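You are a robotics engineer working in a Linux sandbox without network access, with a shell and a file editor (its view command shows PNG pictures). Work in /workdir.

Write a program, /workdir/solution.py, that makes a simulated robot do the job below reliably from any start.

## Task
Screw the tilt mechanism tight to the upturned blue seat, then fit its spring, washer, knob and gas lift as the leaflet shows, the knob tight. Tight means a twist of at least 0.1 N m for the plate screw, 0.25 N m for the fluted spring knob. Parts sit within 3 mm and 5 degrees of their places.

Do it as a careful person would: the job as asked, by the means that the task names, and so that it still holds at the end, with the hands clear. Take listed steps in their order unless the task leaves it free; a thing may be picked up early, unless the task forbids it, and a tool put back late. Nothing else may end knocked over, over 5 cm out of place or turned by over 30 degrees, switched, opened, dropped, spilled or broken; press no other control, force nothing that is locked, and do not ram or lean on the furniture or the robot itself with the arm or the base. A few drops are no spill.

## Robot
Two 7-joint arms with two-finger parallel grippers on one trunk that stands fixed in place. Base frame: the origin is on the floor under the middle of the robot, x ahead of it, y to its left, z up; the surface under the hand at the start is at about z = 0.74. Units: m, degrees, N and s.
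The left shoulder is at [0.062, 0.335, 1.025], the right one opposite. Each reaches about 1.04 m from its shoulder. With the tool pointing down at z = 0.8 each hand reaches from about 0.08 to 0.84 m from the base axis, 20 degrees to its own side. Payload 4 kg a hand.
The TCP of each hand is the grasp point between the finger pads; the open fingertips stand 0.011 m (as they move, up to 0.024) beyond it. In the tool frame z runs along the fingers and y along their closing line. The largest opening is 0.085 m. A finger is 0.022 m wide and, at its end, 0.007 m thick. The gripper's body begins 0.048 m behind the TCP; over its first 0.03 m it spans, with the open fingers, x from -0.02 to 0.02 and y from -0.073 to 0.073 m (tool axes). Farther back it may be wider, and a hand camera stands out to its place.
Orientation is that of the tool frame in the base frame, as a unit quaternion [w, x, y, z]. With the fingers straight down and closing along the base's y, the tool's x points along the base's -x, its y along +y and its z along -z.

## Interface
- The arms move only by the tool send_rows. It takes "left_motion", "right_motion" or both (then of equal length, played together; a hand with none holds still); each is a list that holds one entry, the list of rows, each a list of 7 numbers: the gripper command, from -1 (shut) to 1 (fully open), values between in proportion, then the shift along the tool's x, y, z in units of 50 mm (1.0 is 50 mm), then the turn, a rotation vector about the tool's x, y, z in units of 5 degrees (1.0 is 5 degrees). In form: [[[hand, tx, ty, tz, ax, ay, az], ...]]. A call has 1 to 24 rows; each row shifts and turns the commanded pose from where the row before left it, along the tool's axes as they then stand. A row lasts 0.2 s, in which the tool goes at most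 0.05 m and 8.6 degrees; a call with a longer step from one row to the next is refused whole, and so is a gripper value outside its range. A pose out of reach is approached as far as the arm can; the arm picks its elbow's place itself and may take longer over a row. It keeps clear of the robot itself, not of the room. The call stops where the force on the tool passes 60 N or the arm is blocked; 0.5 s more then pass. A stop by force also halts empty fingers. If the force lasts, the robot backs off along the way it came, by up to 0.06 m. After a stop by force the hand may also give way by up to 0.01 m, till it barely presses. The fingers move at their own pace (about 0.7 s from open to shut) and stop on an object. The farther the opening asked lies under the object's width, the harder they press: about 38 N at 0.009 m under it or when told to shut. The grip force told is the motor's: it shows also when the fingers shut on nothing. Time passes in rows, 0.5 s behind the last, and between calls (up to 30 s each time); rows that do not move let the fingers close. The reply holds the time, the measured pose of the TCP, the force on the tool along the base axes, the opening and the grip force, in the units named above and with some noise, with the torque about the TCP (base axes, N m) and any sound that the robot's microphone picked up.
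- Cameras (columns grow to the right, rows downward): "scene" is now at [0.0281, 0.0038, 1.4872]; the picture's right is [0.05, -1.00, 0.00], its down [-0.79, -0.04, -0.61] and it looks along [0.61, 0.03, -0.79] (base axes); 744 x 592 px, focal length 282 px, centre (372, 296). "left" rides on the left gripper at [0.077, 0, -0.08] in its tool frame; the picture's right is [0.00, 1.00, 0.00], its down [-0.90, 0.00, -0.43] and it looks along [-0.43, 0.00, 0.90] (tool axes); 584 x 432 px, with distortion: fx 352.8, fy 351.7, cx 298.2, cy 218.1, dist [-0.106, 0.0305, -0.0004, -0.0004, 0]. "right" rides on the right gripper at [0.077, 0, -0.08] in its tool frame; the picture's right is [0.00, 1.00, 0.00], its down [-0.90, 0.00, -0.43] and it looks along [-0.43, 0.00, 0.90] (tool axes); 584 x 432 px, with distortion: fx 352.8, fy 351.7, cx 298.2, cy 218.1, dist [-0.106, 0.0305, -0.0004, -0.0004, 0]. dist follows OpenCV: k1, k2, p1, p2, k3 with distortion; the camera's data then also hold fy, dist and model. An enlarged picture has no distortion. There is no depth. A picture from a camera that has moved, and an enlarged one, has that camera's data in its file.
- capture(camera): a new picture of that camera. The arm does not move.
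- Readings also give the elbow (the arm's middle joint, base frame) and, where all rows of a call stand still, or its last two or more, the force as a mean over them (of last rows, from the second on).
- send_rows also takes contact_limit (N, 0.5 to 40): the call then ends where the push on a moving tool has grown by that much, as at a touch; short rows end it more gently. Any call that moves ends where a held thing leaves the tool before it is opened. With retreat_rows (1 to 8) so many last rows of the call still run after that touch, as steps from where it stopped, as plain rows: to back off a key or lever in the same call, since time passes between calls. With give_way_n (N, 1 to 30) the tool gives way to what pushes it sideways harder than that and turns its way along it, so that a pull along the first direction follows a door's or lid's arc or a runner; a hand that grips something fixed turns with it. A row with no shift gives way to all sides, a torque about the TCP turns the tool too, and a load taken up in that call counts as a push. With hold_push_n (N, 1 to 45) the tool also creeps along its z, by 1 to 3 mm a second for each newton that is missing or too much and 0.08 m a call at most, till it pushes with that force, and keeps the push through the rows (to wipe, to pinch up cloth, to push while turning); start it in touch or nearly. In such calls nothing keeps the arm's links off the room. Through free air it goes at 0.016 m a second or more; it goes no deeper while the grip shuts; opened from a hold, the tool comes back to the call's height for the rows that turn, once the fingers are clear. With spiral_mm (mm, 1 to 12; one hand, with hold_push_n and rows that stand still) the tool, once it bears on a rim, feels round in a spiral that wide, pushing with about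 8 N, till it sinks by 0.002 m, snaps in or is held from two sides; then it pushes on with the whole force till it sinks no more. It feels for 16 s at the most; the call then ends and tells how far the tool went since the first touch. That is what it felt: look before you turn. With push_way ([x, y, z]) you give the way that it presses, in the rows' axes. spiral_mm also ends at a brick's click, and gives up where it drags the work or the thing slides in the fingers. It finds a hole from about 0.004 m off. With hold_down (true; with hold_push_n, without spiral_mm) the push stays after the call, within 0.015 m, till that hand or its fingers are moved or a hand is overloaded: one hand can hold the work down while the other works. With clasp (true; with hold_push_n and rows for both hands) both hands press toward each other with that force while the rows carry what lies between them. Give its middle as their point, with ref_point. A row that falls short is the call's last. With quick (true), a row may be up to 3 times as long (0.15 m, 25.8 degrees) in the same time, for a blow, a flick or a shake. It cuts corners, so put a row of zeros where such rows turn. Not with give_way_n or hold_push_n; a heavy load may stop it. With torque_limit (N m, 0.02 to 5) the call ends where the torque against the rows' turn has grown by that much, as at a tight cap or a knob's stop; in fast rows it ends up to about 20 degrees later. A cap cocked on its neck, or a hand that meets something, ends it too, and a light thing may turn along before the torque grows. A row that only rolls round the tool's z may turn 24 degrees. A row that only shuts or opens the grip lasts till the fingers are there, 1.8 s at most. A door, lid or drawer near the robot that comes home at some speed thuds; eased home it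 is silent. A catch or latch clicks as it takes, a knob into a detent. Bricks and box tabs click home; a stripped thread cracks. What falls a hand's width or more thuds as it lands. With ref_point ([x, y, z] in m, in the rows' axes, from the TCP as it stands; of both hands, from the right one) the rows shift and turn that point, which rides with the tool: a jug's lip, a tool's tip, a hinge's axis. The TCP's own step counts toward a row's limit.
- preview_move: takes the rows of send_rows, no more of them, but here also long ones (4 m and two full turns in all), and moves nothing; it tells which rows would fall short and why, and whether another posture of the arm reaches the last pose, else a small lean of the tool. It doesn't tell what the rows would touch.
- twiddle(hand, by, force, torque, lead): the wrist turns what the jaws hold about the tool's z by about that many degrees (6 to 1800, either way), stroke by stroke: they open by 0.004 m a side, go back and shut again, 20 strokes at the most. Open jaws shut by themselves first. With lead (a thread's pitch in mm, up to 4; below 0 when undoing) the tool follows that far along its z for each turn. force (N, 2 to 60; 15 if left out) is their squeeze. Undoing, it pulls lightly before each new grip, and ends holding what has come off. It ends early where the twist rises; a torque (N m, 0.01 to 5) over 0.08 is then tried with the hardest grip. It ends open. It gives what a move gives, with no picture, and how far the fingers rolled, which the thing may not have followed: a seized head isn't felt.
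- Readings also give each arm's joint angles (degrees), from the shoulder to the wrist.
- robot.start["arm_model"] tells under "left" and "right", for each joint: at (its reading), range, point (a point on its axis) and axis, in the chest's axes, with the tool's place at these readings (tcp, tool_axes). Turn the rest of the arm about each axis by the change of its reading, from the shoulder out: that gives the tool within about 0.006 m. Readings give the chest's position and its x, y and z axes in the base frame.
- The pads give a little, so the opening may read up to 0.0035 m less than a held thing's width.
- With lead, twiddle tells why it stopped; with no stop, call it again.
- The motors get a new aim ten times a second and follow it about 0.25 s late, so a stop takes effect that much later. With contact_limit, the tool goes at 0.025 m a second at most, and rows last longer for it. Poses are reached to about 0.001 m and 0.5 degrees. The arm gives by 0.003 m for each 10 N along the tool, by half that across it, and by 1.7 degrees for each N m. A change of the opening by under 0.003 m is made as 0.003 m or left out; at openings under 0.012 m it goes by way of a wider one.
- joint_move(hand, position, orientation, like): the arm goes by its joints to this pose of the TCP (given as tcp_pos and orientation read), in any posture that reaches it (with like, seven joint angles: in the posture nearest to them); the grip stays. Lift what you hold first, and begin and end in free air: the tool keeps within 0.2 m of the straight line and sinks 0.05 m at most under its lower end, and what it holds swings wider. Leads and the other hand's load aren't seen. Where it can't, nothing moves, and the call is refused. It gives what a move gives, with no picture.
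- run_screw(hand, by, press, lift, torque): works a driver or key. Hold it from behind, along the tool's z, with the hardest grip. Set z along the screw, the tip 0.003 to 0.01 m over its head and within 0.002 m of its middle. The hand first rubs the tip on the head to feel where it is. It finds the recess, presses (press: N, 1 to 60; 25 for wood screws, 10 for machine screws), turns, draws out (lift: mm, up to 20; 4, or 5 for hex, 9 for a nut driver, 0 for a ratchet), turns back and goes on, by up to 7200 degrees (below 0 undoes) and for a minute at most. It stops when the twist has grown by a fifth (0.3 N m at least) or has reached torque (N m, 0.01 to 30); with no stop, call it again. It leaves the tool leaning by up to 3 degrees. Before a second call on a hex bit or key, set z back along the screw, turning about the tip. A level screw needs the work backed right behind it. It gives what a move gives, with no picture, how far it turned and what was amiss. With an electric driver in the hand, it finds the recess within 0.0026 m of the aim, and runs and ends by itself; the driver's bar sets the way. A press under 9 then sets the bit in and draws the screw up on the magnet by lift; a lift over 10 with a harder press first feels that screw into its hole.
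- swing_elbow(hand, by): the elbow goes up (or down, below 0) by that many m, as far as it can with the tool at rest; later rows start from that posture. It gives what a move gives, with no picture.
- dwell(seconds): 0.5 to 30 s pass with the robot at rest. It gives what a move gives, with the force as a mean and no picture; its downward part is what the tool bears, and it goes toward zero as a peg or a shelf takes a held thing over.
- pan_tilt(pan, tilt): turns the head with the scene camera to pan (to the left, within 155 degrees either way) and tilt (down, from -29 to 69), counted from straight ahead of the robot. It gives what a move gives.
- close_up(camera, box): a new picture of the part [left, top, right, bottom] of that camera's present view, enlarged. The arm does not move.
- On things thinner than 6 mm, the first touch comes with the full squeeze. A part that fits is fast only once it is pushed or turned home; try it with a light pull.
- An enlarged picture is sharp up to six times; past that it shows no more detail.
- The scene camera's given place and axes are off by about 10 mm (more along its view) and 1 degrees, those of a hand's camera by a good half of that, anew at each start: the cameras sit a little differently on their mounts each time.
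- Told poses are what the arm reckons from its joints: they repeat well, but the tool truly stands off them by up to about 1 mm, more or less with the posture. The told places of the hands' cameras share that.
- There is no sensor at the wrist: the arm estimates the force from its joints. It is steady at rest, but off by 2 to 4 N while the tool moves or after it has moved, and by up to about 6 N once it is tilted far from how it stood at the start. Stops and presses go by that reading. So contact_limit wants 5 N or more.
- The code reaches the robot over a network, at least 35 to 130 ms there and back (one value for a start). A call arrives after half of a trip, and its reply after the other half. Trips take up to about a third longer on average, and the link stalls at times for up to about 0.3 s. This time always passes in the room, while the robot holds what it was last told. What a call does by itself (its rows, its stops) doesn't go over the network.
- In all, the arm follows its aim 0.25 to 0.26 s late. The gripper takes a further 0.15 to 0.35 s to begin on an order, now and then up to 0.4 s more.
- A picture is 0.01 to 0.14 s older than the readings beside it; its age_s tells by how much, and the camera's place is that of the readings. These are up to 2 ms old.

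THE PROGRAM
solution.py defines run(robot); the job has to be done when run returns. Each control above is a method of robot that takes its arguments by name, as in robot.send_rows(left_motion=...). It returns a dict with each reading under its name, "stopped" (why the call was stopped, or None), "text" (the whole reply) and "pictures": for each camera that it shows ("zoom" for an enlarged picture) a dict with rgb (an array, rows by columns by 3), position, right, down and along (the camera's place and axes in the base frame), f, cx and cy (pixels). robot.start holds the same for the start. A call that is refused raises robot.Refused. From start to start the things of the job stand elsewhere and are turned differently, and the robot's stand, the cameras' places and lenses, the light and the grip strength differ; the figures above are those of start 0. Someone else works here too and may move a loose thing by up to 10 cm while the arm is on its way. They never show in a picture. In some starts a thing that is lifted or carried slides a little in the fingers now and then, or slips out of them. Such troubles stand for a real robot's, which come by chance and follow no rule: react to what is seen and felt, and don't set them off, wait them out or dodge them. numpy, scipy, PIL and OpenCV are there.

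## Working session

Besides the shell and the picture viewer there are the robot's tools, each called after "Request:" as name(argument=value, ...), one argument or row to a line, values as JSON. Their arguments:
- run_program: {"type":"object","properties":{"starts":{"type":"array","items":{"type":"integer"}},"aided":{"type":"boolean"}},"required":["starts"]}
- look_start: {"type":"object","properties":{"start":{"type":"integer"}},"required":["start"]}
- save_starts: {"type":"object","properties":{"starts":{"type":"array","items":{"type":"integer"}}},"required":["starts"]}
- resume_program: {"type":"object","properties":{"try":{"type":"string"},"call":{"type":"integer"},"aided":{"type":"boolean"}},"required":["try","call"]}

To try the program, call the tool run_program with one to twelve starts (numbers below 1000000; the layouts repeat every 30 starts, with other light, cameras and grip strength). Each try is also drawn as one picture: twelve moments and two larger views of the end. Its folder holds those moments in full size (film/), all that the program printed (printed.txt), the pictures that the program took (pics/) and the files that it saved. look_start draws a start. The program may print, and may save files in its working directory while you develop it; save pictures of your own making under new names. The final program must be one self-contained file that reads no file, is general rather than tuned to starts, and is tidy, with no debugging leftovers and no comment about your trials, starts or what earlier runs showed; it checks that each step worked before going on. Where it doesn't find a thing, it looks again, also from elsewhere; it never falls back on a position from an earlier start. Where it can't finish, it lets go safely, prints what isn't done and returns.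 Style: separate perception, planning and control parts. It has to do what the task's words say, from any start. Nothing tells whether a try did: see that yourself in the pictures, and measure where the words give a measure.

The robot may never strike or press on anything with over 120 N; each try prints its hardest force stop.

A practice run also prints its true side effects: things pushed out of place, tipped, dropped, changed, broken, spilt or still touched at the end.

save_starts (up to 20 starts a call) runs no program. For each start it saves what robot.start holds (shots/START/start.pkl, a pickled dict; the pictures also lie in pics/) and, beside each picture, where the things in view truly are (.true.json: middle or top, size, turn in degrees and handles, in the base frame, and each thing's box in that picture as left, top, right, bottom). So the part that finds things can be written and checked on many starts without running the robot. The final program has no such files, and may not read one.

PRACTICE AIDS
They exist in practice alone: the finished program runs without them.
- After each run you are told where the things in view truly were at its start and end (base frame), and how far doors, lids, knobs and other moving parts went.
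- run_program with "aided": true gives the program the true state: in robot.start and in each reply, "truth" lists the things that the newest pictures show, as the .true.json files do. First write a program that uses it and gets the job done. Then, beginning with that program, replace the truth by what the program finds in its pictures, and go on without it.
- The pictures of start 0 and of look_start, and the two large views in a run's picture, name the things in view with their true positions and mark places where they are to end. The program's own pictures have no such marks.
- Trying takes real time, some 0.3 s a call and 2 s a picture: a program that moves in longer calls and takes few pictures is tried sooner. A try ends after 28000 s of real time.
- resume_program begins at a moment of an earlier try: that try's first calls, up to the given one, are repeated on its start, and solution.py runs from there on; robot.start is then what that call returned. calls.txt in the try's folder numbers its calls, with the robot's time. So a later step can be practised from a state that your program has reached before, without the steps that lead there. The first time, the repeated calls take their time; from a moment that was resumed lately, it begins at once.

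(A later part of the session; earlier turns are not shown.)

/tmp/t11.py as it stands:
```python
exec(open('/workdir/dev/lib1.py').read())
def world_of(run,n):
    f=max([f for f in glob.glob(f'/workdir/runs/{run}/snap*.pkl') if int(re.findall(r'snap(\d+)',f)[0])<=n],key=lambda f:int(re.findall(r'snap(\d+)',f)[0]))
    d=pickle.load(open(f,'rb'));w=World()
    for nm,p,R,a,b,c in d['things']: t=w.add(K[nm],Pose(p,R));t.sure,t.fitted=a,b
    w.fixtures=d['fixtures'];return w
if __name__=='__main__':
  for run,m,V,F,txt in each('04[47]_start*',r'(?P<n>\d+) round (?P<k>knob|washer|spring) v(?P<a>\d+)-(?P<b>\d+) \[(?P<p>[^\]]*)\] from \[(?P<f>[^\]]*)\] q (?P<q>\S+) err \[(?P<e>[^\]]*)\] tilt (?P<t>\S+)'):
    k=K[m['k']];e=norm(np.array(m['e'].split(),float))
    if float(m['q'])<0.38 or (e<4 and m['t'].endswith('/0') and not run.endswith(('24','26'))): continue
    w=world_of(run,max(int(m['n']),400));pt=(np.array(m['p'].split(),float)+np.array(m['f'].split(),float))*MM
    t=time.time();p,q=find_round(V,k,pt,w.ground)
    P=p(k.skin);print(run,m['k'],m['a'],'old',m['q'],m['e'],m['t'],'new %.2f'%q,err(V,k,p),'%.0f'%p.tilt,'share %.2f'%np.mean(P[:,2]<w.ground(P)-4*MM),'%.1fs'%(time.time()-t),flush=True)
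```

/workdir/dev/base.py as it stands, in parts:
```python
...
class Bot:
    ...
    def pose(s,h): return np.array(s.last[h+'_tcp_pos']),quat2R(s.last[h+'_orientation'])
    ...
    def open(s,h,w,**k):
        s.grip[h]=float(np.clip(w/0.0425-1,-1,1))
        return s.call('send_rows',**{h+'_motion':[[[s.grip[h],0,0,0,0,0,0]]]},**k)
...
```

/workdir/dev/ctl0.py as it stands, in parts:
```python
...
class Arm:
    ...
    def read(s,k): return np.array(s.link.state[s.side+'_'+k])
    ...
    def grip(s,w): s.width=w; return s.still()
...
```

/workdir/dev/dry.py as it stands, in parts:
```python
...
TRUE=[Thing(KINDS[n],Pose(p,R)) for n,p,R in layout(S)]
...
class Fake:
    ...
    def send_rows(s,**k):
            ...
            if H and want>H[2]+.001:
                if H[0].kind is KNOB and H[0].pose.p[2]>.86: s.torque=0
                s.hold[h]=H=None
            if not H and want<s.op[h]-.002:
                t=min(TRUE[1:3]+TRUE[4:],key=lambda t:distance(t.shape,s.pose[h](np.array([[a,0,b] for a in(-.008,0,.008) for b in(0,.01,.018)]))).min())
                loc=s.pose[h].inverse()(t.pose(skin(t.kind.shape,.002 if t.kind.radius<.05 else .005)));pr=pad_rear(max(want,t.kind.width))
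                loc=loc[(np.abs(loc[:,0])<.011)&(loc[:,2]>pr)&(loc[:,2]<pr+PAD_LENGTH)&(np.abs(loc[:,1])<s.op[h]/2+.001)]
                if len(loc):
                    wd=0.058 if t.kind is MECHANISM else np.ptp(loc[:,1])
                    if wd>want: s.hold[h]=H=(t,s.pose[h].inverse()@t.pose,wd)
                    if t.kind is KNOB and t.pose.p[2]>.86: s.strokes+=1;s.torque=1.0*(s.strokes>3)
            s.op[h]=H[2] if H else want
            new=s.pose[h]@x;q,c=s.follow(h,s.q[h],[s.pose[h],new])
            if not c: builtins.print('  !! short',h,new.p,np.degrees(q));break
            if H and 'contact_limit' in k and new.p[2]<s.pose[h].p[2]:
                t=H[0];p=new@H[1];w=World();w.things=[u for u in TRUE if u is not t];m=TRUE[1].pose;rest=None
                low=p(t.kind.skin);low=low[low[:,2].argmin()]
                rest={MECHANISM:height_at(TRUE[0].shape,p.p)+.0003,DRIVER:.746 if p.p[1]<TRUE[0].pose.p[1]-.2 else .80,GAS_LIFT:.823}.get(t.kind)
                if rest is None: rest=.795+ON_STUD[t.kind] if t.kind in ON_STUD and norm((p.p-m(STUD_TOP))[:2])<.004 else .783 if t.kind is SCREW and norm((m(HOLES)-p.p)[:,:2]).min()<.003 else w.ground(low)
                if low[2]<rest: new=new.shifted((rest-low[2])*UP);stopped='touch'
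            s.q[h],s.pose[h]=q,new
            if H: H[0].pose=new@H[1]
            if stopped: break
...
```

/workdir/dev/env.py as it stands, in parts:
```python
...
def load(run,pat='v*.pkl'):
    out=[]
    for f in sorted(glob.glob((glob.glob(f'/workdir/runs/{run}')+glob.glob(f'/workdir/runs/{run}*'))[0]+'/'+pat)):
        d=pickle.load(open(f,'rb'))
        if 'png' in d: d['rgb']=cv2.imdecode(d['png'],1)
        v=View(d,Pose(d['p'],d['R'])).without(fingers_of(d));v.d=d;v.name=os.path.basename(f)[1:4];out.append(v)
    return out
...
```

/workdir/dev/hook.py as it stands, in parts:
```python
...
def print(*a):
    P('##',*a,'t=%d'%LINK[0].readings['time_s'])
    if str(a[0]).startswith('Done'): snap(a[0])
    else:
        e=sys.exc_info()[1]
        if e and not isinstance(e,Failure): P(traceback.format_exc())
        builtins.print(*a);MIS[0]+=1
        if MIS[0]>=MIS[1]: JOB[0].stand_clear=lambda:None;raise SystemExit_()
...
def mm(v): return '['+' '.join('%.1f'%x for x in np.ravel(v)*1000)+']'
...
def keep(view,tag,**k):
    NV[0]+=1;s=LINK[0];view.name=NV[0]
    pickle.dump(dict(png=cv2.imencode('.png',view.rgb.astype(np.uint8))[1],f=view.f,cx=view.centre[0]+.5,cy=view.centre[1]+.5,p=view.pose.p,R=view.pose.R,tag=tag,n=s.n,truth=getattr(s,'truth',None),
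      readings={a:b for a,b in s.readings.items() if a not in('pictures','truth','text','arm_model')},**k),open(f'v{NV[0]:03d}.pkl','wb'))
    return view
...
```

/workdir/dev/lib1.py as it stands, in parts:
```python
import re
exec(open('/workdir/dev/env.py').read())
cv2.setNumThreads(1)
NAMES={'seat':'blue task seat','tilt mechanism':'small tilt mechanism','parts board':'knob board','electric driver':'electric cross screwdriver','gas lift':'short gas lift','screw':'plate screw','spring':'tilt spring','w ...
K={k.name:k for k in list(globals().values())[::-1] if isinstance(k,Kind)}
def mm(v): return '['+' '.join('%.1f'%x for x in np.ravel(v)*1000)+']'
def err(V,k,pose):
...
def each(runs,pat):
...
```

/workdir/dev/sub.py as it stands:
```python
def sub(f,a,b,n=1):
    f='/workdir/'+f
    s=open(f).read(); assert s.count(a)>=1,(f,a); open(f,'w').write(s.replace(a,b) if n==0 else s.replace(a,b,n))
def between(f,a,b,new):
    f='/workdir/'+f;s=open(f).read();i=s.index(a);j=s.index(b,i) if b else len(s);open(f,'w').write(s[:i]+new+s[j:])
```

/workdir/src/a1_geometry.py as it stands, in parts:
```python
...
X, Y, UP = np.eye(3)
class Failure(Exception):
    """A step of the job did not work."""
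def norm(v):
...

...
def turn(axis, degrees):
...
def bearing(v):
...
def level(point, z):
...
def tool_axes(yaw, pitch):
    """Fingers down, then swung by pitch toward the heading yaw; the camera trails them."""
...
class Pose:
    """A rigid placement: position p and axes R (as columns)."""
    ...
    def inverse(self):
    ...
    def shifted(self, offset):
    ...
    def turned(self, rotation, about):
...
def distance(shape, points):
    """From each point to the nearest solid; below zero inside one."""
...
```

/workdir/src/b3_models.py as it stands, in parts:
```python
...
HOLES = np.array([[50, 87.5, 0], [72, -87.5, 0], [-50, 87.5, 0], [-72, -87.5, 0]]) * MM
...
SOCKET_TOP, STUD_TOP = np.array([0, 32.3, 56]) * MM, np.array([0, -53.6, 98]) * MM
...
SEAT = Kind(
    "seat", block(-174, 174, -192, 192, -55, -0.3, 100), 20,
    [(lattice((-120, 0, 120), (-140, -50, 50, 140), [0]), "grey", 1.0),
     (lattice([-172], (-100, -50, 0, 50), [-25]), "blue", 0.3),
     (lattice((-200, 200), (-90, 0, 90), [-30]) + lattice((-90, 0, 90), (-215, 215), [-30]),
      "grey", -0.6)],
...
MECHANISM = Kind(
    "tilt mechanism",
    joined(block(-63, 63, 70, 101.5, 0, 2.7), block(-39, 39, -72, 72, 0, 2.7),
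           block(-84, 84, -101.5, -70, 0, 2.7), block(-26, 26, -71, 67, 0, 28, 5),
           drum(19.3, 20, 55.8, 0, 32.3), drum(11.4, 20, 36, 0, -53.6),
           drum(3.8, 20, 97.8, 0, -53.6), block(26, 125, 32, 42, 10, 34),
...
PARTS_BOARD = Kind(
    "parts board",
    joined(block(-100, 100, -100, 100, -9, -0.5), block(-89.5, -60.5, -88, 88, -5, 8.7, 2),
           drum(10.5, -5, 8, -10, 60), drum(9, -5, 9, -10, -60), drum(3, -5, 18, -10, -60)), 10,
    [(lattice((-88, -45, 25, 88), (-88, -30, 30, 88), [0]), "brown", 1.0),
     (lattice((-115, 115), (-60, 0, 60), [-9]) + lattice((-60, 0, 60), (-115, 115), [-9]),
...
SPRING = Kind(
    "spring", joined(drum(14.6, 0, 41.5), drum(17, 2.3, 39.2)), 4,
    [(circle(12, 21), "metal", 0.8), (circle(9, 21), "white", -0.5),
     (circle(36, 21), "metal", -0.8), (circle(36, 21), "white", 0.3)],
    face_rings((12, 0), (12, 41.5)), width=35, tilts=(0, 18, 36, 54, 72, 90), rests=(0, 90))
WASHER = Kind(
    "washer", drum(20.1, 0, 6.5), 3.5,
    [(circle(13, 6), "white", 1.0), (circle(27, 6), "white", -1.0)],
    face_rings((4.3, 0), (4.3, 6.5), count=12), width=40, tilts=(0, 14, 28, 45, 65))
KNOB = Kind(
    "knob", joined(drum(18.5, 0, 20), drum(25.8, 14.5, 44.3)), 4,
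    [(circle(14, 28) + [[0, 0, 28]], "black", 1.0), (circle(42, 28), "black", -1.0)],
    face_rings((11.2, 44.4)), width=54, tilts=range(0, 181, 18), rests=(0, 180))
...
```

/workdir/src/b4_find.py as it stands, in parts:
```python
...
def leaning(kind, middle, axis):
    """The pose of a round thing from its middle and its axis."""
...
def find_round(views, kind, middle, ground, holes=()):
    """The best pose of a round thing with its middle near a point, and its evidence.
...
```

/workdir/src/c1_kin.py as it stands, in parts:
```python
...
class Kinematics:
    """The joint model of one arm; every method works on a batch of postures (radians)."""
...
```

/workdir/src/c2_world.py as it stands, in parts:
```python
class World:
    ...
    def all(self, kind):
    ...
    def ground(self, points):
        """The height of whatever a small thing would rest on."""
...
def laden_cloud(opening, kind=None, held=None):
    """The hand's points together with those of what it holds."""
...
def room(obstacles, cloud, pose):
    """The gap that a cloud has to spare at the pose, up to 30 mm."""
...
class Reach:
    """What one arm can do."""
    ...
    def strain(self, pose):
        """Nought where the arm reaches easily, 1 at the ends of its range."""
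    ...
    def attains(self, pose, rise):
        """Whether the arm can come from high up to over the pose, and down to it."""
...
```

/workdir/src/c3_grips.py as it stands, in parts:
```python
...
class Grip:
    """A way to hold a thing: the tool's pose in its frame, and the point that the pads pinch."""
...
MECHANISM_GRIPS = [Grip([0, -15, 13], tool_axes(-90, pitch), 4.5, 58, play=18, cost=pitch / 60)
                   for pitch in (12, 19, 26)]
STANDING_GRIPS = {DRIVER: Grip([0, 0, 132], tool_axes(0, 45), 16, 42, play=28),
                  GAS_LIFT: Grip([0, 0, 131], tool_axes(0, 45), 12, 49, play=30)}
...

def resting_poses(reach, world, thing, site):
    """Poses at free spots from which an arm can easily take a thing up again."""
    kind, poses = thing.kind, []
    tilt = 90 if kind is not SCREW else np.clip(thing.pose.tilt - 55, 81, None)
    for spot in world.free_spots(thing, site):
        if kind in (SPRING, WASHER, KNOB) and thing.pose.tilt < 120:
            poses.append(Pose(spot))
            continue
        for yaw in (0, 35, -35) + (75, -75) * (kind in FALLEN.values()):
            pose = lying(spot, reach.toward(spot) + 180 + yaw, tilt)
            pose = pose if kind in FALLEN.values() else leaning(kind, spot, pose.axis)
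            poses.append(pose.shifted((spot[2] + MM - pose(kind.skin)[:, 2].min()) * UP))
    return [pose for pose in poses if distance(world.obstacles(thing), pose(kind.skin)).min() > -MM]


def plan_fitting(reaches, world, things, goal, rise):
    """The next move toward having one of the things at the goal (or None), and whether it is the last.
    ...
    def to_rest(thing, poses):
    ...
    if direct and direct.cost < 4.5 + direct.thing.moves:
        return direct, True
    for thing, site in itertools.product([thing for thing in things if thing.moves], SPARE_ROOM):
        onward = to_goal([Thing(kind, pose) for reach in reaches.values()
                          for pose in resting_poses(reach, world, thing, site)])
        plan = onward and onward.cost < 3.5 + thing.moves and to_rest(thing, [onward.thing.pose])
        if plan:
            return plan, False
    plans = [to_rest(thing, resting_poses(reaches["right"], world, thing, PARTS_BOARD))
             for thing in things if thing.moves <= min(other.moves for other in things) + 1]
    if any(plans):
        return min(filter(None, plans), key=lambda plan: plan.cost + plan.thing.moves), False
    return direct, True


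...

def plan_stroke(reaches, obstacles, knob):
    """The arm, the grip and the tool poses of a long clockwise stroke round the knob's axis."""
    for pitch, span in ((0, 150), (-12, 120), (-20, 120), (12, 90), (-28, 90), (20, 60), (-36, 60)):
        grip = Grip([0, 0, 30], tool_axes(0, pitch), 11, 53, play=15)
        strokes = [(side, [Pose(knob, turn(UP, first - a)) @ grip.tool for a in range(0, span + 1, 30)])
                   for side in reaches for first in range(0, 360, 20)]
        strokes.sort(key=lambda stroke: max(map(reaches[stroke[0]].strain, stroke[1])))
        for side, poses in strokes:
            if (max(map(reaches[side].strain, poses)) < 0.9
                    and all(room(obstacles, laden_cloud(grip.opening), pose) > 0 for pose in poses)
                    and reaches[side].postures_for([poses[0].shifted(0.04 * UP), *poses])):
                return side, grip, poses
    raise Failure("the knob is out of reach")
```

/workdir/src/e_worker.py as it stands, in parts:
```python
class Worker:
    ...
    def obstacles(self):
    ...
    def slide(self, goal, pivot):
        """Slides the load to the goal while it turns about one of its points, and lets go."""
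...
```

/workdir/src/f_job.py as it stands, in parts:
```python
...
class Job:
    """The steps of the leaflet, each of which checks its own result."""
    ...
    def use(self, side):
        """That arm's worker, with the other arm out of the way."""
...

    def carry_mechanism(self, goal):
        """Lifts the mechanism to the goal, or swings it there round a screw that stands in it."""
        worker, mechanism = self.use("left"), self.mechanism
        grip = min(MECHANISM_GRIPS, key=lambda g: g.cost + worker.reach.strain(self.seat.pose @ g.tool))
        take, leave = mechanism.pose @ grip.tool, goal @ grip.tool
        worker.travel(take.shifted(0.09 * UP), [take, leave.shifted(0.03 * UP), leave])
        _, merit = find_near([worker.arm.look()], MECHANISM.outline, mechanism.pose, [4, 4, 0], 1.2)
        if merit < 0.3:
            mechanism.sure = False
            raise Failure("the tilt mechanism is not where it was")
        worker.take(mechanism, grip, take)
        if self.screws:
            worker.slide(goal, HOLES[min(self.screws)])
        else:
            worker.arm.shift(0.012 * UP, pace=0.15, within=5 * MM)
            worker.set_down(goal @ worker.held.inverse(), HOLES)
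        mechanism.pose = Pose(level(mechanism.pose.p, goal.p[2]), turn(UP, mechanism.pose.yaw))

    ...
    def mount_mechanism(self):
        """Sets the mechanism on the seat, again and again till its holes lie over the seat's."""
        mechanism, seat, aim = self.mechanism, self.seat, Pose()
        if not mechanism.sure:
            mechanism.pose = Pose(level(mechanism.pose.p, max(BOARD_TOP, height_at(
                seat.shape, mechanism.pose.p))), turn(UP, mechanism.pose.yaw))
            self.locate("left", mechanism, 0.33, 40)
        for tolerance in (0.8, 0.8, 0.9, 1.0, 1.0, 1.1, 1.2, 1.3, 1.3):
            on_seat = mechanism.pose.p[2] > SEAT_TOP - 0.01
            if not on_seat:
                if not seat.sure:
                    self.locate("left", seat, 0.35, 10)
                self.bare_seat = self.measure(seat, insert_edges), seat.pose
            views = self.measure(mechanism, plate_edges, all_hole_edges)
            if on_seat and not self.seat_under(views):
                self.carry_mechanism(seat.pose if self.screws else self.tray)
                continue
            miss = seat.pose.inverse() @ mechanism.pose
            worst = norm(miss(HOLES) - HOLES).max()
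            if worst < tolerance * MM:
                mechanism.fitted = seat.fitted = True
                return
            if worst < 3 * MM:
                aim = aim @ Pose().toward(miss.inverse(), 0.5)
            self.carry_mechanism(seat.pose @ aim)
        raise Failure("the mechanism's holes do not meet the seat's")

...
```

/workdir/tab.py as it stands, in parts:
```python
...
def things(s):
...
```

```bash
cd /workdir; cat > /tmp/t12.py <<'E'
__name__='x';exec(open('/tmp/t11.py').read())
def reaches_of(S):
    ST=pickle.load(open(f'/workdir/shots/{S}/start.pkl','rb'));ch=Pose(ST['chest position'],np.array(ST['chest axes']).T)
    return {h:Reach(Kinematics(ST['arm_model'][h],ch)) for h in('left','right')}
def chain(R,w,t,goal,rise,N=5):
    out=[]
    for i in range(N):
        plan,final=plan_fitting(R,w,[t],goal,rise)
        if plan is None: return out+['NONE']
        p=plan.leave@plan.grip.tool.inverse()
        out.append('%s %.1f %s t%.0f'%(plan.side[0],plan.cost,'F' if final else mm(p.p),p.tilt))
        if final: return out
        t.pose=p;t.moves+=1
    return out+['LOOP']
if 1:
    R=reaches_of(27);w=world_of('047_start27',970);V=[load('047_start27','v%03d.pkl'%i)[0] for i in (207,208,209)]
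    t=w.all(KNOB)[0];t.pose,q=find_round(V,KNOB,np.array([.689,-.41,.774]),w.ground);print(t.pose.p,t.pose.axis)
    goal=Pose(w.all(MECHANISM)[0].pose(level(STUD_TOP,0.0835)))
    print(chain(R,w,t,goal,0.03))
    rng=np.random.default_rng(0);seat=w.all(SEAT)[0].pose
    for kind,tilts,z in ((KNOB,(0,90,180,130,60,110),0.0835),(SPRING,(90,),0.028),(WASHER,(0,20),0.0695)):
      t=w.all(kind)[0];keep=t.pose,t.fitted
      if kind is WASHER: w.things.remove(w.all(KNOB)[0])
      if kind is SPRING: w.all(WASHER)[0].pose=Pose([.5,-.5,.74]);w.all(KNOB)[0].pose=Pose([.5,-.6,.74])
      for i in range(16 if kind is KNOB else 6):
        while 1:
            spot=seat([rng.uniform(-.19,.15),rng.uniform(-.5,.2),0]);spot[2]=w.ground(spot)
            p=leaning(kind,spot,turn(UP,rng.uniform(0,360))@turn(Y,tilts[i%len(tilts)])@UP);p=p.shifted((spot[2]-p(kind.skin)[:,2].min())*UP)
            if spot[2]<.8 and distance(w.obstacles(t),p(kind.skin)).min()>-0.001: break
        t.pose=p;t.moves=0;print(kind.name,mm(seat.inverse()(t.middle)),'%.0f'%p.tilt,'%.0f'%bearing(p.axis),chain(R,w,t,Pose(w.all(MECHANISM)[0].pose(level(STUD_TOP,z))),0.112-z),flush=True)
      t.pose=keep[0] if kind is not KNOB else t.pose
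E
timeout 570 python3 /tmp/t12.py
```

```text
[ 0.6715 -0.4093  0.7874] [ 0.7446 -0.0535 -0.6654]
['r 6.3 [529.0 -540.2 766.7] t90', 'r 2.4 F t0']
knob [26.6 -311.1 -24.4] 0 0 ['r 0.3 F t0']
knob [101.5 -476.5 -29.2] 90 -97 ['r 4.1 [577.3 -521.4 740.0] t0', 'r 0.3 F t0']
knob [-130.3 104.2 21.9] 180 0 ['r 3.8 [529.0 -540.2 766.7] t90', 'r 2.4 F t0']
knob [-147.7 -30.6 33.7] 130 -127 ['r 0.6 [626.0 -344.6 775.3] t90', 'r 2.5 F t0']
knob [19.2 -231.4 -19.7] 60 -1 ['NONE']
knob [143.5 -20.1 31.5] 110 -126 ['r 3.6 F t0']
knob [55.3 -132.3 21.9] 0 0 ['r 0.4 F t0']
knob [-24.8 122.6 25.5] 90 -24 ['NONE']
knob [12.1 -263.5 -24.4] 180 0 ['r 4.0 [529.0 -540.2 766.7] t90', 'r 2.4 F t0']
knob [-161.4 82.9 33.6] 130 -77 ['r 0.8 [626.0 -344.6 775.3] t90', 'r 2.5 F t0']
knob [-108.6 113.5 26.6] 60 21 ['l 1.2 F t0']
knob [-52.5 -361.0 -14.7] 110 33 ['NONE']
knob [7.3 -290.9 -24.4] 0 0 ['r 0.3 F t0']
knob [-122.2 159.5 25.5] 90 131 ['l 2.6 F t0']
knob [-154.1 -59.6 21.9] 180 0 ['r 3.8 [529.0 -540.2 766.7] t90', 'r 2.4 F t0']
knob [-40.3 168.2 33.5] 130 180 ['r 0.6 [539.0 -516.9 766.7] t90', 'r 2.6 F t0']
spring [-20.9 -129.5 16.7] 90 -77 ['r 2.5 F t0']
spring [-49.0 14.1 16.7] 90 -104 ['NONE']
spring [125.3 177.5 16.6] 90 5 ['l 2.6 F t0']
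spring [103.6 186.8 16.7] 90 -15 ['l 2.7 F t0']
spring [89.6 -164.0 16.6] 90 84 ['NONE']
spring [82.6 146.5 16.6] 90 96 ['NONE']
washer [-6.8 -190.1 3.0] 0 0 ['r 0.5 F t0']
washer [67.7 -141.1 9.6] 20 -26 ['r 0.8 F t0']
washer [-167.5 88.9 3.0] 0 0 ['r 0.5 F t0']
washer [1.2 -318.8 -36.6] 20 87 ['r 0.4 F t0']
washer [85.3 -107.7 3.0] 0 0 ['r 1.0 F t0']
washer [-49.6 72.7 12.6] 20 -134 ['r 1.2 F t0']
```

```bash
cd /workdir; cat > /tmp/e4.py <<'E'
exec(open('/workdir/dev/sub.py').read())
sub('src/c3_grips.py','def resting_poses(reach, world, thing, site):','def resting_poses(reach, world, thing, site, upright=True):')
sub('src/c3_grips.py','''        if kind in (SPRING, WASHER, KNOB) and thing.pose.tilt < 120:
''','''        if kind is WASHER or upright and kind in (SPRING, KNOB) and thing.pose.tilt < 120:
''')
sub('src/c3_grips.py','''    plans = [to_rest(thing, resting_poses(reaches["right"], world, thing, PARTS_BOARD))
             for thing in things if thing.moves <= min(other.moves for other in things) + 1]
    if any(plans):
        return min(filter(None, plans), key=lambda plan: plan.cost + plan.thing.moves), False
    return direct, True
''','''    for site, upright in ((PARTS_BOARD, True), (PARTS_BOARD, False), (SEAT, True), (SEAT, False)):
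        plans = [to_rest(thing, resting_poses(reaches["right"], world, thing, site, upright))
                 for thing in things if thing.moves <= min(other.moves for other in things) + 1]
        if any(plans):
            return min(filter(None, plans), key=lambda plan: plan.cost + plan.thing.moves), False
        if direct:
            break
    return direct, True
''')
E
python3 /tmp/e4.py; sed -i 's/rng.uniform(-.5,.2)/rng.uniform(-.5,.4)/; s/16 if kind is KNOB else 6/30 if kind is KNOB else 12/' /tmp/t12.py; timeout 570 python3 /tmp/t12.py
```

```text
[ 0.6715 -0.4093  0.7874] [ 0.7446 -0.0535 -0.6654]
['r 6.3 [529.0 -540.2 766.7] t90', 'r 2.4 F t0']
knob [26.6 -257.2 -24.4] 0 0 ['r 0.4 F t0']
knob [16.3 156.5 25.3] 90 -164 ['l 2.5 F t0']
knob [127.9 234.3 -24.4] 180 0 ['NONE']
knob [101.5 -469.8 -21.0] 130 -97 ['r 1.5 [626.0 -344.6 775.3] t90', 'r 2.5 F t0']
knob [-130.3 276.9 -19.4] 60 -165 ['l 1.4 F t0']
knob [-88.1 -119.6 31.5] 110 10 ['r 0.7 [529.0 -540.2 766.7] t90', 'r 2.4 F t0']
knob [-147.7 103.6 21.9] 0 0 ['r 0.3 F t0']
knob [19.2 -154.7 25.3] 90 -1 ['r 0.6 [529.0 -540.2 766.7] t90', 'r 2.4 F t0']
knob [143.5 117.0 21.9] 180 0 ['r 3.9 [529.0 -540.2 766.7] t90', 'r 2.4 F t0']
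knob [44.1 -150.0 33.7] 130 49 ['r 2.8 [529.0 -540.2 766.7] t90', 'r 2.4 F t0']
knob [-24.8 300.5 -19.5] 60 -24 ['l 1.6 F t0']
knob [-68.3 14.4 31.5] 110 116 ['l 3.6 F t0']
knob [-161.4 249.4 -24.4] 0 0 ['r 0.3 F t0']
knob [-108.6 288.8 -20.7] 90 21 ['l 2.5 F t0']
knob [-52.5 -321.3 -24.4] 180 0 ['r 3.8 [529.0 -540.2 766.7] t90', 'r 2.4 F t0']
knob [7.3 -231.2 -12.6] 130 -118 ['r 0.7 [626.0 -344.6 775.3] t90', 'r 2.5 F t0']
knob [-122.2 347.9 -19.4] 60 131 ['l 1.4 F t0']
knob [-154.1 66.2 31.5] 110 -26 ['r 0.7 [626.0 -344.6 775.3] t90', 'r 2.5 F t0']
knob [-40.3 359.1 -24.4] 0 0 ['l 0.7 F t0']
knob [132.6 -86.0 25.4] 90 -87 ['r 1.7 [626.0 -344.6 775.3] t90', 'r 2.5 F t0']
knob [-49.0 161.0 21.9] 180 0 ['r 3.8 [529.0 -540.2 766.7] t90', 'r 2.4 F t0']
knob [125.3 371.1 -12.5] 130 5 ['l 2.7 [539.2 43.4 821.4] t90', 'l 2.3 F t0']
knob [103.6 383.1 -19.4] 60 -15 ['l 2.9 [607.2 -356.4 748.5] t0', 'r 0.3 F t0']
knob [-139.4 375.4 -14.7] 110 -40 ['l 3.7 [607.2 -356.4 748.5] t0', 'r 0.3 F t0']
knob [89.6 -68.0 21.9] 0 0 ['r 0.4 F t0']
knob [82.6 331.2 -20.7] 90 96 ['l 2.7 F t0']
knob [-6.8 -101.5 24.8] 180 0 ['r 4.1 [529.0 -540.2 766.7] t90', 'r 2.4 F t0']
knob [67.7 -38.5 33.7] 130 -26 ['r 3.6 [529.0 -540.2 766.7] t90', 'r 2.4 F t0']
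knob [-167.5 257.2 -19.5] 60 24 ['l 1.1 F t0']
knob [-72.9 -112.7 31.5] 110 -12 ['r 0.8 [529.0 -540.2 766.7] t90', 'r 2.4 F t0']
spring [1.2 -267.0 -29.7] 90 87 ['r 2.5 F t0']
spring [-92.0 27.5 16.5] 90 -161 ['l 2.6 F t0']
spring [85.3 4.4 16.7] 90 104 ['r 1.9 [637.8 -400.0 766.5] t90', 'r 2.5 F t0']
spring [-49.6 236.3 -29.5] 90 -134 ['r 2.3 [594.8 -345.4 766.5] t90', 'r 2.7 F t0']
spring [136.1 -167.5 16.5] 90 -161 ['r 2.7 F t0']
spring [11.9 263.5 -29.6] 90 52 ['l 3.7 F t0']
spring [-51.8 319.0 -29.5] 90 16 ['l 2.7 F t0']
spring [89.7 -126.2 16.7] 90 -61 ['r 2.8 F t0']
spring [-186.6 -171.5 -38.0] 90 28 ['l 3.2 [577.2 -356.4 748.5] t0', 'r 0.3 F t0']
spring [-23.8 378.8 -29.5] 90 -81 ['l 2.4 F t0']
spring [-85.0 -257.1 -21.0] 90 -49 ['r 2.3 F t0']
spring [109.6 -40.4 16.7] 90 124 ['l 3.3 [577.2 -356.4 748.5] t0', 'r 0.2 F t0']
washer [109.2 231.1 -43.3] 0 0 ['NONE']
washer [135.9 333.1 -36.6] 20 -91 ['l 2.3 F t0']
washer [37.8 143.2 3.0] 0 0 ['l 1.1 F t0']
washer [-55.5 319.2 -36.6] 20 -158 ['l 0.9 F t0']
washer [6.6 -325.3 -43.3] 0 0 ['r 0.5 F t0']
washer [-12.0 -420.0 -36.6] 20 -7 ['r 0.4 F t0']
washer [4.3 -494.2 -51.8] 0 0 ['r 0.5 F t0']
washer [-126.2 105.3 9.6] 20 70 ['r 0.4 F t0']
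washer [-165.4 -50.0 3.0] 0 0 ['r 0.5 F t0']
washer [-129.7 -150.7 9.6] 20 23 ['r 0.4 F t0']
washer [56.8 -421.0 -51.8] 0 0 ['r 1.0 F t0']
washer [107.0 -74.9 9.6] 20 -31 ['r 1.3 F t0']
```

```bash
cd /workdir; grep -n "##" runs/047_start48/out.txt | cut -c1-150; n=$(grep -n "insert True" runs/047_start48/out.txt | head -1 | cut -d: -f1); sed -n "$((n-8)),$((n+26))p" runs/047_start48/out.txt | cut -c1-170; c=$(sed -n ${n}p runs/047_start48/out.txt | cut -d' ' -f1); awk -v c=$c '$1>=c-8 && $1<=c+12' runs/047_start48/trace.txt | cut -c1-180
```

```text
8:62 ## Done: finding the parts. t=82
25:151 ## Done: putting the mechanism on the seat. t=195
52:303 ## Done: finding the small parts. t=373
67:358 ## Mishap: the mechanism has slid. t=449
73:377 ## Mishap: the left arm finds no way. t=464
77:384 ## Mishap: the left arm finds no way. t=470
81:391 ## Mishap: the left arm finds no way. t=476
85:399 ## Mishap: the left arm finds no way. t=483
89:406 ## Mishap: the left arm finds no way. t=489
93:414 ## Mishap: the left arm finds no way. t=496
97:421 ## Mishap: the left arm finds no way. t=502
98:421 ## Gave up: the left arm finds no way. Not done: screwing the mechanism tight; fitting the spring; fitting the washer; fitting the knob; tighte
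303 plan left screw [456.7 -317.3 744.6] final cost 2.9 -51 30 w [11.0]
308   joint_move left [ 36  21 -32  94  60  28 -62]
311  near pick v71-71 [0.0 0.3 0.0] q 0.51
317  took screw op [10.4] off [-0.7 0.0 -0.1] F [0.7 0.7 0.8]
323   joint_move left [ 16  18 -29  84  39  75  98]
329  near find_hole v72-73 [1.0 0.4 -0.0] q 0.65
330  held screw v74-74 foot [0.4 -0.2 0.2] turn 0.8 q 0.57 err [-0.9 0.1 0.7] tilt 1/1
337   lower to [787.2] foot [575.8 -53.5 788.1] F [ 0.3  0.3 -0.2]
337   insert True taps 1  -9.2 foot-mouth [-0.3 0.4 -10.1]
346  near find_hole v75-76 [0.3 -5.8 0.0] q 0.22
346  near screw_height v75-76 [-0.3 1.0 -0.2] q 0.81
346 screw 3 [-12.2] askew [1.1]
352  flat v77-78 [-4.6 -2.0 0.0] -3.06 q 0.31
358 level tilt mechanism v79-80 [669.8 -39.6 795.0] -4.6 q 0.30 err [-6.3 -14.8 -0.1] tilt 0/0
358 ## Mishap: the mechanism has slid. t=449
364 level tilt mechanism v81-82 [679.4 -8.9 794.7] -26.9 q 0.75 err [-0.9 1.0 -0.4] tilt 0/0
371 level tilt mechanism v83-84 [679.2 -8.8 794.7] -26.9 q 0.75 err [-1.1 1.1 -0.4] tilt 0/0
377  flat v85-86 [0.9 -0.8 0.0] 0.10 q 0.71
377 measure tilt mechanism v86 [680.1 -9.6 794.7] -26.79 err [-0.2 0.4 -0.4] tilt 0/0
377  weave None
377 ## Mishap: the left arm finds no way. t=464
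384  flat v87-88 [-0.0 -0.2 0.0] -0.10 q 0.75
384 measure tilt mechanism v88 [680.0 -9.8 794.7] -26.89 err [-0.3 0.1 -0.4] tilt 0/0
384  weave None
384 ## Mishap: the left arm finds no way. t=470
391  flat v89-90 [0.0 -0.1 0.0] 0.13 q 0.74
391 measure tilt mechanism v90 [680.1 -9.9 794.7] -26.76 err [-0.2 0.1 -0.4] tilt 0/0
391  weave None
391 ## Mishap: the left arm finds no way. t=476
399  flat v91-92 [-0.2 0.1 0.0] -0.12 q 0.73
399 measure tilt mechanism v92 [679.9 -9.9 794.7] -26.89 err [-0.4 0.0 -0.4] tilt 0/0
399  weave None
399 ## Mishap: the left arm finds no way. t=483
406  flat v93-94 [0.2 0.1 0.0] 0.04 q 0.74
406 measure tilt mechanism v94 [680.1 -9.8 794.7] -26.85 err [-0.2 0.1 -0.4] tilt 0/0
333 422.7 send_rows l 2  [561.3 -62.8 847.6] F [0.1, 0.5, -0.5] T [-0.23, 0.28, -0.05] op [10.4] 
334 423.7 send_rows l 2  [562.4 -61.9 837.2] F [-0.7, 1.3, 0.3] T [-0.21, 0.11, -0.05] op [10.4] 
335 424.8 send_rows l 2  [561.4 -62.2 837.6] F [-0.6, 0.9, 0.8] T [-0.16, 0.2, -0.05] op [10.4] 
336 428.2 send_rows l 14 {'contact_limit': 5.0} [561.3 -62.0 825.9] F [-1.3, 0.2, 0.0] T [-0.07, -0.08, -0.03] op [10.4] 
337 429.2 send_rows l 2 {'contact_limit': 5.0} [561.3 -61.9 825.0] F [0.3, 0.3, -0.2] T [-0.12, 0.17, 0.09] op [10.4] 
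338 430.5 send_rows l 1  [561.2 -61.8 824.9] F [-0.9, 0.8, -0.2] T [-0.23, 0.02, -0.06] op [21.2] 
339 431.9 send_rows l 4  [561.2 -61.8 859.7] F [0.5, -0.3, -0.8] T [-0.12, 0.18, -0.02] op [21.2] 
340 433.6 send_rows l 1  [561.1 -61.9 859.7] F [0.5, -0.3, -0.8] T [-0.11, 0.18, -0.02] op [85.3] 
343 438.5 send_rows l 19  [525.2 -67.7 851.5] F [-0.8, -1.1, -0.7] T [-0.01, -0.05, 0.07] op [85.3] 
345 440.1 send_rows l 4  [567.5 -10.5 851.6] F [-0.3, -0.6, -1.1] T [-0.17, 0.02, 0.01] op [85.3] 
348 442.4 send_rows l 5  [565.0 127.7 864.3] F [-0.9, -0.7, -0.8] T [-0.03, -0.03, 0.02] op [85.3] 
```

```bash
cd /workdir; cat >> dev/dry_stubs.py <<'E'
if os.environ.get('SW'):
    _st=Job.screw_stands;DONE=[0]
    def _stands(j,i):
        if not DONE[0]:
            DONE[0]=1;m=TRUE[1];m.pose=m.pose.turned(turn(UP,float(os.environ['SW'])),m.pose(HOLES[i]));j.mechanism.sure=False
        return _st(j,i)
    Job.screw_stands=_stands
    _ps=Job.place_screw
    def _place(j,i):
        if len(j.screws)>=1 and j.mechanism.fitted and DONE[0]: builtins.print(S,'recovered',robot.n);os._exit(0)
        return _ps(j,i)
    Job.place_screw=_place
E
for a in -27; do SW=$a timeout 200 python3 -u dev/dry.py 18 -v -x 2>&1 | tail -8 | cut -c1-330; done; python3 - <<'E'
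import pickle,glob
for s in range(30):
    try:
        L=pickle.load(open(f'/workdir/dev/lay_{s}.pkl','rb'));print(s,L[0][1].round(3),end='; ')
    except Exception as e: pass
E
```

```text
18 Done: finding the parts. [t=55 n=46 cpu=1]
18 Done: putting the mechanism on the seat. [t=103 n=91 cpu=2]
18 Done: finding the small parts. [t=150 n=163 cpu=3]
18   plan right screw 81 True 3.0 w 11 [t=150 n=163 cpu=3]
18 Mishap: the mechanism has slid. [t=198 n=203 cpu=4]
   travel failed in carry_mechanism mount_mechanism the left arm finds no way from [ 0.548 -0.032  0.861] [ 0.338 -0.254 -0.906] [[35. 37. -2. 97.  2. 21. -1.]] to [ 0.675 -0.017  0.912] [-0.148 -0.29  -0.946] strain [0.0, np.float64(1.14), np.float64(0.97), np.float64(0.16), np.float64(0.11)] room 0.03 0.03
0 [ 0.648 -0.037  0.795]; 1 [ 0.648 -0.037  0.795]; 2 [0.648 0.034 0.795]; 3 [0.648 0.034 0.795]; 4 [0.648 0.105 0.795]; 5 [0.648 0.105 0.795]; 6 [0.648 0.105 0.795]; 7 [ 0.648 -0.037  0.795]; 8 [0.648 0.034 0.795]; 9 [0.683 0.14  0.795]; 10 [0.648 0.105 0.795]; 11 [0.683 0.14  0.795]; 12 [0.648 0.105 0.795]; 13 [0.648 0.105 0.795]; 15 [0.648 0.175 0.795]; 16 [0.648 0.105 0.795]; 17 [ 0.648 -0.037  0.795]; 18 [0.648 0.034 0.795]; 19 [ 0.683 -0.072  0.795]; 20 [ 0.648 -0.037  0.795]; 21 [0.648 0.105 0.795]; 22 [0.648 0.034 0.795]; 23 [0.718 0.105 0.795]; 24 [0.718 0.105 0.795]; 25 [0.648 0.105 0.795]; 26 [ 0.683 -0.072  0.795]; 27 [ 0.648 -0.037  0.795]; 28 [0.648 0.105 0.795]; 29 [0.648 0.105 0.795]; 
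```

```bash
cd /workdir; cat > /tmp/e5.py <<'E'
exec(open('/workdir/dev/sub.py').read())
sub('src/c3_grips.py','''STANDING_GRIPS = {''','''SOCKET_GRIPS = [Grip([0, 32.3, 46], tool_axes(yaw, pitch), 6, 39, play=18, cost=2 + abs(yaw) / 60)
                for yaw in range(-90, 91, 30) for pitch in (40, 25)]
STANDING_GRIPS = {''')
sub('src/c3_grips.py','''def plan_stroke(''','''def plan_carry(reaches, obstacles, grips, start, goal):
    """The arm and the grip that are best for bringing the mechanism from one pose to another."""
    for side, reach in reaches.items():
        for grip in sorted(grips, key=lambda grip: grip.cost + reach.strain(goal @ grip.tool)):
            take, leave, cloud = start @ grip.tool, goal @ grip.tool, laden_cloud(grip.opening)
            free = grip in MECHANISM_GRIPS or all(
                room(obstacles, cloud, take.shifted(z * UP)) > 0 for z in (0, 0.02, 0.05))
            if free and reach.attains(take, 0.09) and reach.attains(leave, 0.03):
                return side, grip
    raise Failure("the tilt mechanism is out of reach")


def plan_stroke(''')
between('src/f_job.py','    def carry_mechanism(','        take, leave = mechanism.pose','''    def carry_mechanism(self, goal):
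        """Lifts the mechanism to the goal; it is slid if a screw stands in it or it is hard to reach."""
        mechanism = self.mechanism
        level_way = abs(goal.p[2] - mechanism.pose.p[2]) < 0.01
        side, grip = plan_carry(self.reaches, self.world.obstacles(),
                                MECHANISM_GRIPS + SOCKET_GRIPS * int(level_way), mechanism.pose, goal)
        worker = self.use(side)
''')
sub('src/f_job.py','''        if self.screws:
            worker.slide(goal, HOLES[min(self.screws)])
''','''        if self.screws or grip in SOCKET_GRIPS:
            worker.slide(goal, HOLES[min(self.screws, default=0)])
''')
sub('src/f_job.py','''                self.carry_mechanism(seat.pose if self.screws else self.tray)
''','''                far_off = norm(mechanism.pose(HOLES) - seat.pose(HOLES)).max() > 0.02
                self.carry_mechanism(seat.pose if self.screws or far_off else self.tray)
''')
sub('dev/dry.py',"wd=0.058 if t.kind is MECHANISM else","wd=0.058 if t.kind is MECHANISM and want>.035 else")
E
python3 /tmp/e5.py; for s in 18 19 23 0; do for a in -27 -45 25 45; do (SW=$a timeout 200 python3 -u dev/dry.py $s -v -x 2>&1 | grep -v "Done\|plan" | cut -c1-200 | tail -3 | tr '\n' ' '; echo " <$a") & done; wait; done
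```

```text
18 Mishap: the left arm was stopped: touch. [t=223 n=233 cpu=5] 18 Mishap: the left arm was stopped: touch. [t=259 n=270 cpu=5] 18 recovered 324  <-27
18 Mishap: the left arm was stopped: touch. [t=436 n=450 cpu=8] 18 Gave up: the left arm was stopped: touch. Not done: screwing the mechanism tight; fitting the spring; fitting the washer; fitting the knob; tightening the knob; fitting the gas lift. [t=445 n=461 c 18 END pics 89 joint moves 6 [t=450 n=464 cpu=8]  <25
18 Mishap: the left arm was stopped: touch. [t=512 n=483 cpu=9] 18 Gave up: the left arm was stopped: touch. Not done: screwing the mechanism tight; fitting the spring; fitting the washer; fitting the knob; tightening the knob; fitting the gas lift. [t=523 n=494 c 18 END pics 91 joint moves 18 [t=529 n=497 cpu=9]  <45
18 Mishap: the left arm was stopped: touch. [t=481 n=464 cpu=9] 18 Gave up: the left arm was stopped: touch. Not done: screwing the mechanism tight; fitting the spring; fitting the washer; fitting the knob; tightening the knob; fitting the gas lift. [t=491 n=475 c 18 END pics 91 joint moves 17 [t=500 n=479 cpu=9]  <-45
19 Mishap: the mechanism has slid. [t=217 n=210 cpu=5] 19 recovered 255  <25
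19 Mishap: the mechanism has slid. [t=217 n=210 cpu=5] 19 Mishap: the left arm was stopped: touch. [t=244 n=240 cpu=5] 19 recovered 299  <-45
19 Mishap: the left arm was stopped: touch. [t=241 n=239 cpu=5] 19 Mishap: the left arm was stopped: touch. [t=283 n=277 cpu=6] 19 recovered 334  <-27
19 Mishap: the left arm was stopped: touch. [t=550 n=489 cpu=10] 19 Gave up: the left arm was stopped: touch. Not done: screwing the mechanism tight; fitting the spring; fitting the washer; fitting the knob; tightening the knob; fitting the gas lift. [t=560 n=500 c 19 END pics 91 joint moves 19 [t=567 n=504 cpu=10]  <45
23 Mishap: the mechanism has slid. [t=225 n=252 cpu=8] 23 recovered 302  <45
23 Mishap: the mechanism has slid. [t=225 n=252 cpu=8] 23 recovered 293  <25
23 Mishap: the left arm was stopped: touch. [t=252 n=282 cpu=9] 23 Mishap: the left arm was stopped: touch. [t=292 n=320 cpu=10] 23 recovered 376  <-45
23 Mishap: the left arm was stopped: touch. [t=248 n=281 cpu=9] 23 Mishap: the left arm was stopped: touch. [t=286 n=319 cpu=10] 23 recovered 374  <-27
0 Mishap: the mechanism has slid. [t=206 n=232 cpu=8] 0 Mishap: the left arm was stopped: touch. [t=225 n=255 cpu=8] 0 recovered 313  <25
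0 Mishap: the left arm was stopped: touch. [t=229 n=261 cpu=8] 0 Mishap: the left arm was stopped: touch. [t=266 n=298 cpu=9] 0 recovered 355  <-27
0 Mishap: the left arm was stopped: touch. [t=530 n=512 cpu=13] 0 Gave up: the left arm was stopped: touch. Not done: screwing the mechanism tight; fitting the spring; fitting the washer; fitting the knob; tightening the knob; fitting the gas lift. [t=539 n=523 cp 0 END pics 95 joint moves 15 [t=546 n=527 cpu=13]  <45
0 Mishap: the left arm was stopped: touch. [t=487 n=487 cpu=13] 0 Gave up: the left arm was stopped: touch. Not done: screwing the mechanism tight; fitting the spring; fitting the washer; fitting the knob; tightening the knob; fitting the gas lift. [t=500 n=498 cp 0 END pics 95 joint moves 9 [t=509 n=502 cpu=13]  <-45
```

```bash
cd /workdir; sed -i "s/and new.p\[2\]<s.pose\[h\].p\[2\]:/and new.p[2]<s.pose[h].p[2]-1e-4:/" dev/dry.py; for s in 18 19 23 0; do for a in -27 -45 25 45; do (SW=$a timeout 200 python3 -u dev/dry.py $s -v -x 2>&1 | grep -v "Done\|plan" | cut -c1-200 | tail -3 | tr '\n' ' '; echo " <$a") & done; wait; done; grep -n "##" runs/047_start49/out.txt runs/047_start50/out.txt runs/047_start40/out.txt | grep -v Done | cut -c1-170
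```

```text
18 Mishap: the mechanism has slid. [t=198 n=203 cpu=4] 18 recovered 244  <25
18 Mishap: the mechanism has slid. [t=198 n=203 cpu=4] 18 recovered 250  <-27
18 Mishap: the mechanism has slid. [t=198 n=203 cpu=4] 18 recovered 251  <-45
18 Mishap: the mechanism has slid. [t=198 n=203 cpu=4] 18 recovered 255  <45
19 Mishap: the mechanism has slid. [t=217 n=210 cpu=5] 19 recovered 259  <-27
19 Mishap: the mechanism has slid. [t=217 n=210 cpu=5] 19 recovered 255  <25
19 Mishap: the mechanism has slid. [t=217 n=210 cpu=5] 19 recovered 262  <45
19 Mishap: the mechanism has slid. [t=217 n=210 cpu=5] 19 recovered 261  <-45
23 Mishap: the mechanism has slid. [t=225 n=252 cpu=8] 23 recovered 302  <45
23 Mishap: the mechanism has slid. [t=225 n=252 cpu=8] 23 recovered 293  <25
23 Mishap: the mechanism has slid. [t=225 n=252 cpu=8] 23 recovered 298  <-27
23 Mishap: the mechanism has slid. [t=225 n=252 cpu=8] 23 recovered 300  <-45
0 Mishap: the mechanism has slid. [t=206 n=232 cpu=8] 0 recovered 276  <25
0 Mishap: the mechanism has slid. [t=206 n=232 cpu=8] 0 recovered 281  <-27
0 Mishap: the mechanism has slid. [t=206 n=232 cpu=8] 0 recovered 282  <-45
0 Mishap: the mechanism has slid. [t=206 n=232 cpu=8] 0 recovered 286  <45
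runs/047_start49/out.txt:81:613 ## Mishap: the mechanism's holes do not meet the seat's. t=804
runs/047_start49/out.txt:170:1092 ## Mishap: the mechanism has slid. t=1388
runs/047_start49/out.txt:199:1225 ## Mishap: the left arm fell short by 2 mm. t=1559
runs/047_start49/out.txt:228:1345 ## Mishap: the screw does not stand in its hole. t=1709
runs/047_start49/out.txt:243:1431 ## Mishap: the right arm was stopped: stopped in row 8 (right hand): the held thing left the tool; the commanded pose is now the measure
runs/047_start49/out.txt:476:2395 ## Mishap: the gas lift has slid in the fingers. t=3084
runs/047_start50/out.txt:143:907 ## Mishap: the right arm fell short by 52 mm. t=1163
runs/047_start50/out.txt:285:1631 ## Mishap: the gas lift does not go in. t=2211
runs/047_start50/out.txt:305:1870 ## Mishap: the gas lift does not go in. t=2506
runs/047_start50/out.txt:325:2110 ## Mishap: the gas lift does not go in. t=2800
runs/047_start50/out.txt:345:2333 ## Mishap: the gas lift does not go in. t=3074
runs/047_start50/out.txt:365:2551 ## Mishap: the gas lift does not go in. t=3348
runs/047_start50/out.txt:366:2552 ## Gave up: the gas lift does not go in. Not done: fitting the gas lift. t=3349
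runs/047_start50/out.txt:370:2636 ## While drawing back: the gas lift does not go back into its holder. t=3462
runs/047_start40/out.txt:100:613 ## Mishap: the left arm fell short by 7 mm. t=735
```

```bash
cd /workdir; sed -n 9,100p runs/047_start49/out.txt | grep -v "flat v\|joint_move\|near carry\|measure\|lower to" | cut -c1-150; echo; sed -n 9,75p runs/047_start50/out.txt | grep "weave\|set down\|took" | cut -c1-150
```

```text
61 ## Done: finding the parts. t=78
92  took tilt mechanism op [58.1] off [0.4 0.1 -0.1] F [-0.2  0.4 -0.1]
135   set down, lowerings 8
145  weave ('[-0.5 -0.5 0.0]', 'miss', '[-1.2 1.6 0.2 1.8 -1.2 0.8 0.2 0.6]')
160  took tilt mechanism op [58.1] off [0.2 0.3 0.8] F [ 2.4  0.5 -1.3]
207   set down, lowerings 8
219  weave ('[-0.6 -0.3 0.0]', 'miss', '[-1.4 0.9 0.6 1.1 -1.4 -0.3 0.6 -0.5]')
233  took tilt mechanism op [58.1] off [0.5 0.9 0.4] F [-3.6  1.  -0.7]
242   set down, lowerings 1
253  weave ('[-0.5 -0.6 0.0]', 'miss', '[1.0 -1.0 -1.6 -1.3 1.0 0.4 -1.6 0.8]')
268  took tilt mechanism op [58.1] off [0.4 1.3 -0.4] F [0.2 0.6 0. ]
314   set down, lowerings 8
326  weave ('[-1.2 -0.5 0.0]', 'miss', '[-0.0 2.0 2.0 2.2 -0.0 0.8 2.0 0.6]')
341  took tilt mechanism op [58.1] off [0.3 -0.1 -0.6] F [0.3 1.4 0.3]
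385   set down, lowerings 8
397  weave ('[-1.4 -1.0 0.0]', 'miss', '[-0.4 -1.7 -3.4 -2.0 -0.4 0.0 -3.4 0.4]')
410  took tilt mechanism op [58.1] off [0.5 0.4 1.5] F [ 2.2  0.3 -0.4]
438   set down, lowerings 5
451  weave ('[-1.2 -1.0 0.0]', 'miss', '[-0.6 -1.5 -2.0 -1.6 -0.6 -0.7 -2.0 -0.5]')
465  took tilt mechanism op [58.1] off [0.4 0.0 0.9] F [0.6 0.5 0.9]
507   set down, lowerings 8
517  weave ('[-1.6 -0.8 0.0]', 'miss', '[1.2 -0.5 1.0 -0.6 1.2 -0.4 1.0 -0.4]')
532  took tilt mechanism op [58.1] off [0.2 0.6 -0.1] F [2.4 1.4 0. ]
562   set down, lowerings 5
575  weave ('[-1.3 -0.7 0.0]', 'miss', '[-0.8 0.4 -1.2 0.3 -0.8 0.6 -1.2 0.6]')
588  took tilt mechanism op [58.1] off [0.6 0.0 0.5] F [-2.2  1.2 -1. ]
613   set down, lowerings 4
613 ## Mishap: the mechanism's holes do not meet the seat's. t=804
623 level tilt mechanism v40-41 [682.4 -73.8 794.7] -0.8 q 0.77 err [0.4 -0.3 -0.4] tilt 0/0
631  weave ('[-1.3 -1.1 -0.3]', 'miss', '[1.0 -0.2 -0.2 -0.3 1.0 0.5 -0.2 0.7]')
646  took tilt mechanism op [58.1] off [-0.1 0.5 -0.0] F [2.8 1.3 0.1]
661   set down, lowerings 2
673  weave ('[-1.3 -0.7 -0.3]', 'miss', '[-1.6 -0.2 -1.2 -0.2 -1.6 -0.5 -1.2 -0.5]')
688  took tilt mechanism op [58.1] off [0.7 0.2 0.2] F [ 0.6  1.3 -1.5]
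699   set down, lowerings 1

92  took tilt mechanism op [57.9] off [0.1 0.0 0.4] F [-3.   0.1  0.5]
137   set down, lowerings 8
147  weave ('[-0.0 0.2 0.0]', 'miss', '[1.6 -0.7 0.8 -0.8 1.6 -0.3 0.8 -0.2]')
161  took tilt mechanism op [57.9] off [-0.2 0.2 0.3] F [-2.3  1.6  2. ]
190   set down, lowerings 5
199  weave ('[0.0 0.1 0.0]', 'miss', '[-0.4 1.0 0.6 1.1 -0.4 0.5 0.6 0.3]')
211  took tilt mechanism op [57.9] off [-0.2 0.2 -0.4] F [-1.   1.4  0.6]
225   set down, lowerings 2
234  weave ('[0.1 -0.2 0.0]', 'miss', '[0.8 -0.8 -0.8 -1.0 0.8 0.1 -0.8 0.3]')
248  took tilt mechanism op [57.9] off [0.0 0.1 -0.1] F [-4.2  2.5  1.9]
289   set down, lowerings 8
298  weave ('[-0.1 0.3 0.0]', 'miss', '[-2.2 0.1 0.6 0.5 -2.2 -1.5 0.6 -1.8]')
312  took tilt mechanism op [57.9] off [-0.0 0.5 -0.7] F [-0.7  2.2  1.8]
355   set down, lowerings 8
364  weave ('[-0.0 -0.2 0.0]', 'miss', '[1.0 1.0 0.2 0.8 1.0 1.4 0.2 1.6]')
376  took tilt mechanism op [57.9] off [-0.3 -0.1 -0.4] F [-2.4  1.5  0.2]
416   set down, lowerings 8
426  weave ('[0.0 0.0 0.0]', 'miss', '[0.6 -1.7 -1.0 -1.9 0.6 -0.7 -1.0 -0.5]')
440  took tilt mechanism op [57.9] off [0.3 0.2 -0.0] F [-2.8  0.9  0.5]
451   set down, lowerings 1
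461  weave ('[-0.3 0.0 0.0]', 'miss', '[-0.8 1.3 0.8 1.5 -0.8 0.4 0.8 0.2]')
475  took tilt mechanism op [57.9] off [-0.3 0.6 -0.5] F [-2.4  0.2  1.1]
520   set down, lowerings 8
529  weave ('[-0.1 -0.0 0.0]', 'miss', '[-0.8 -0.1 0.2 0.1 -0.8 -0.6 0.2 -0.8]')
```

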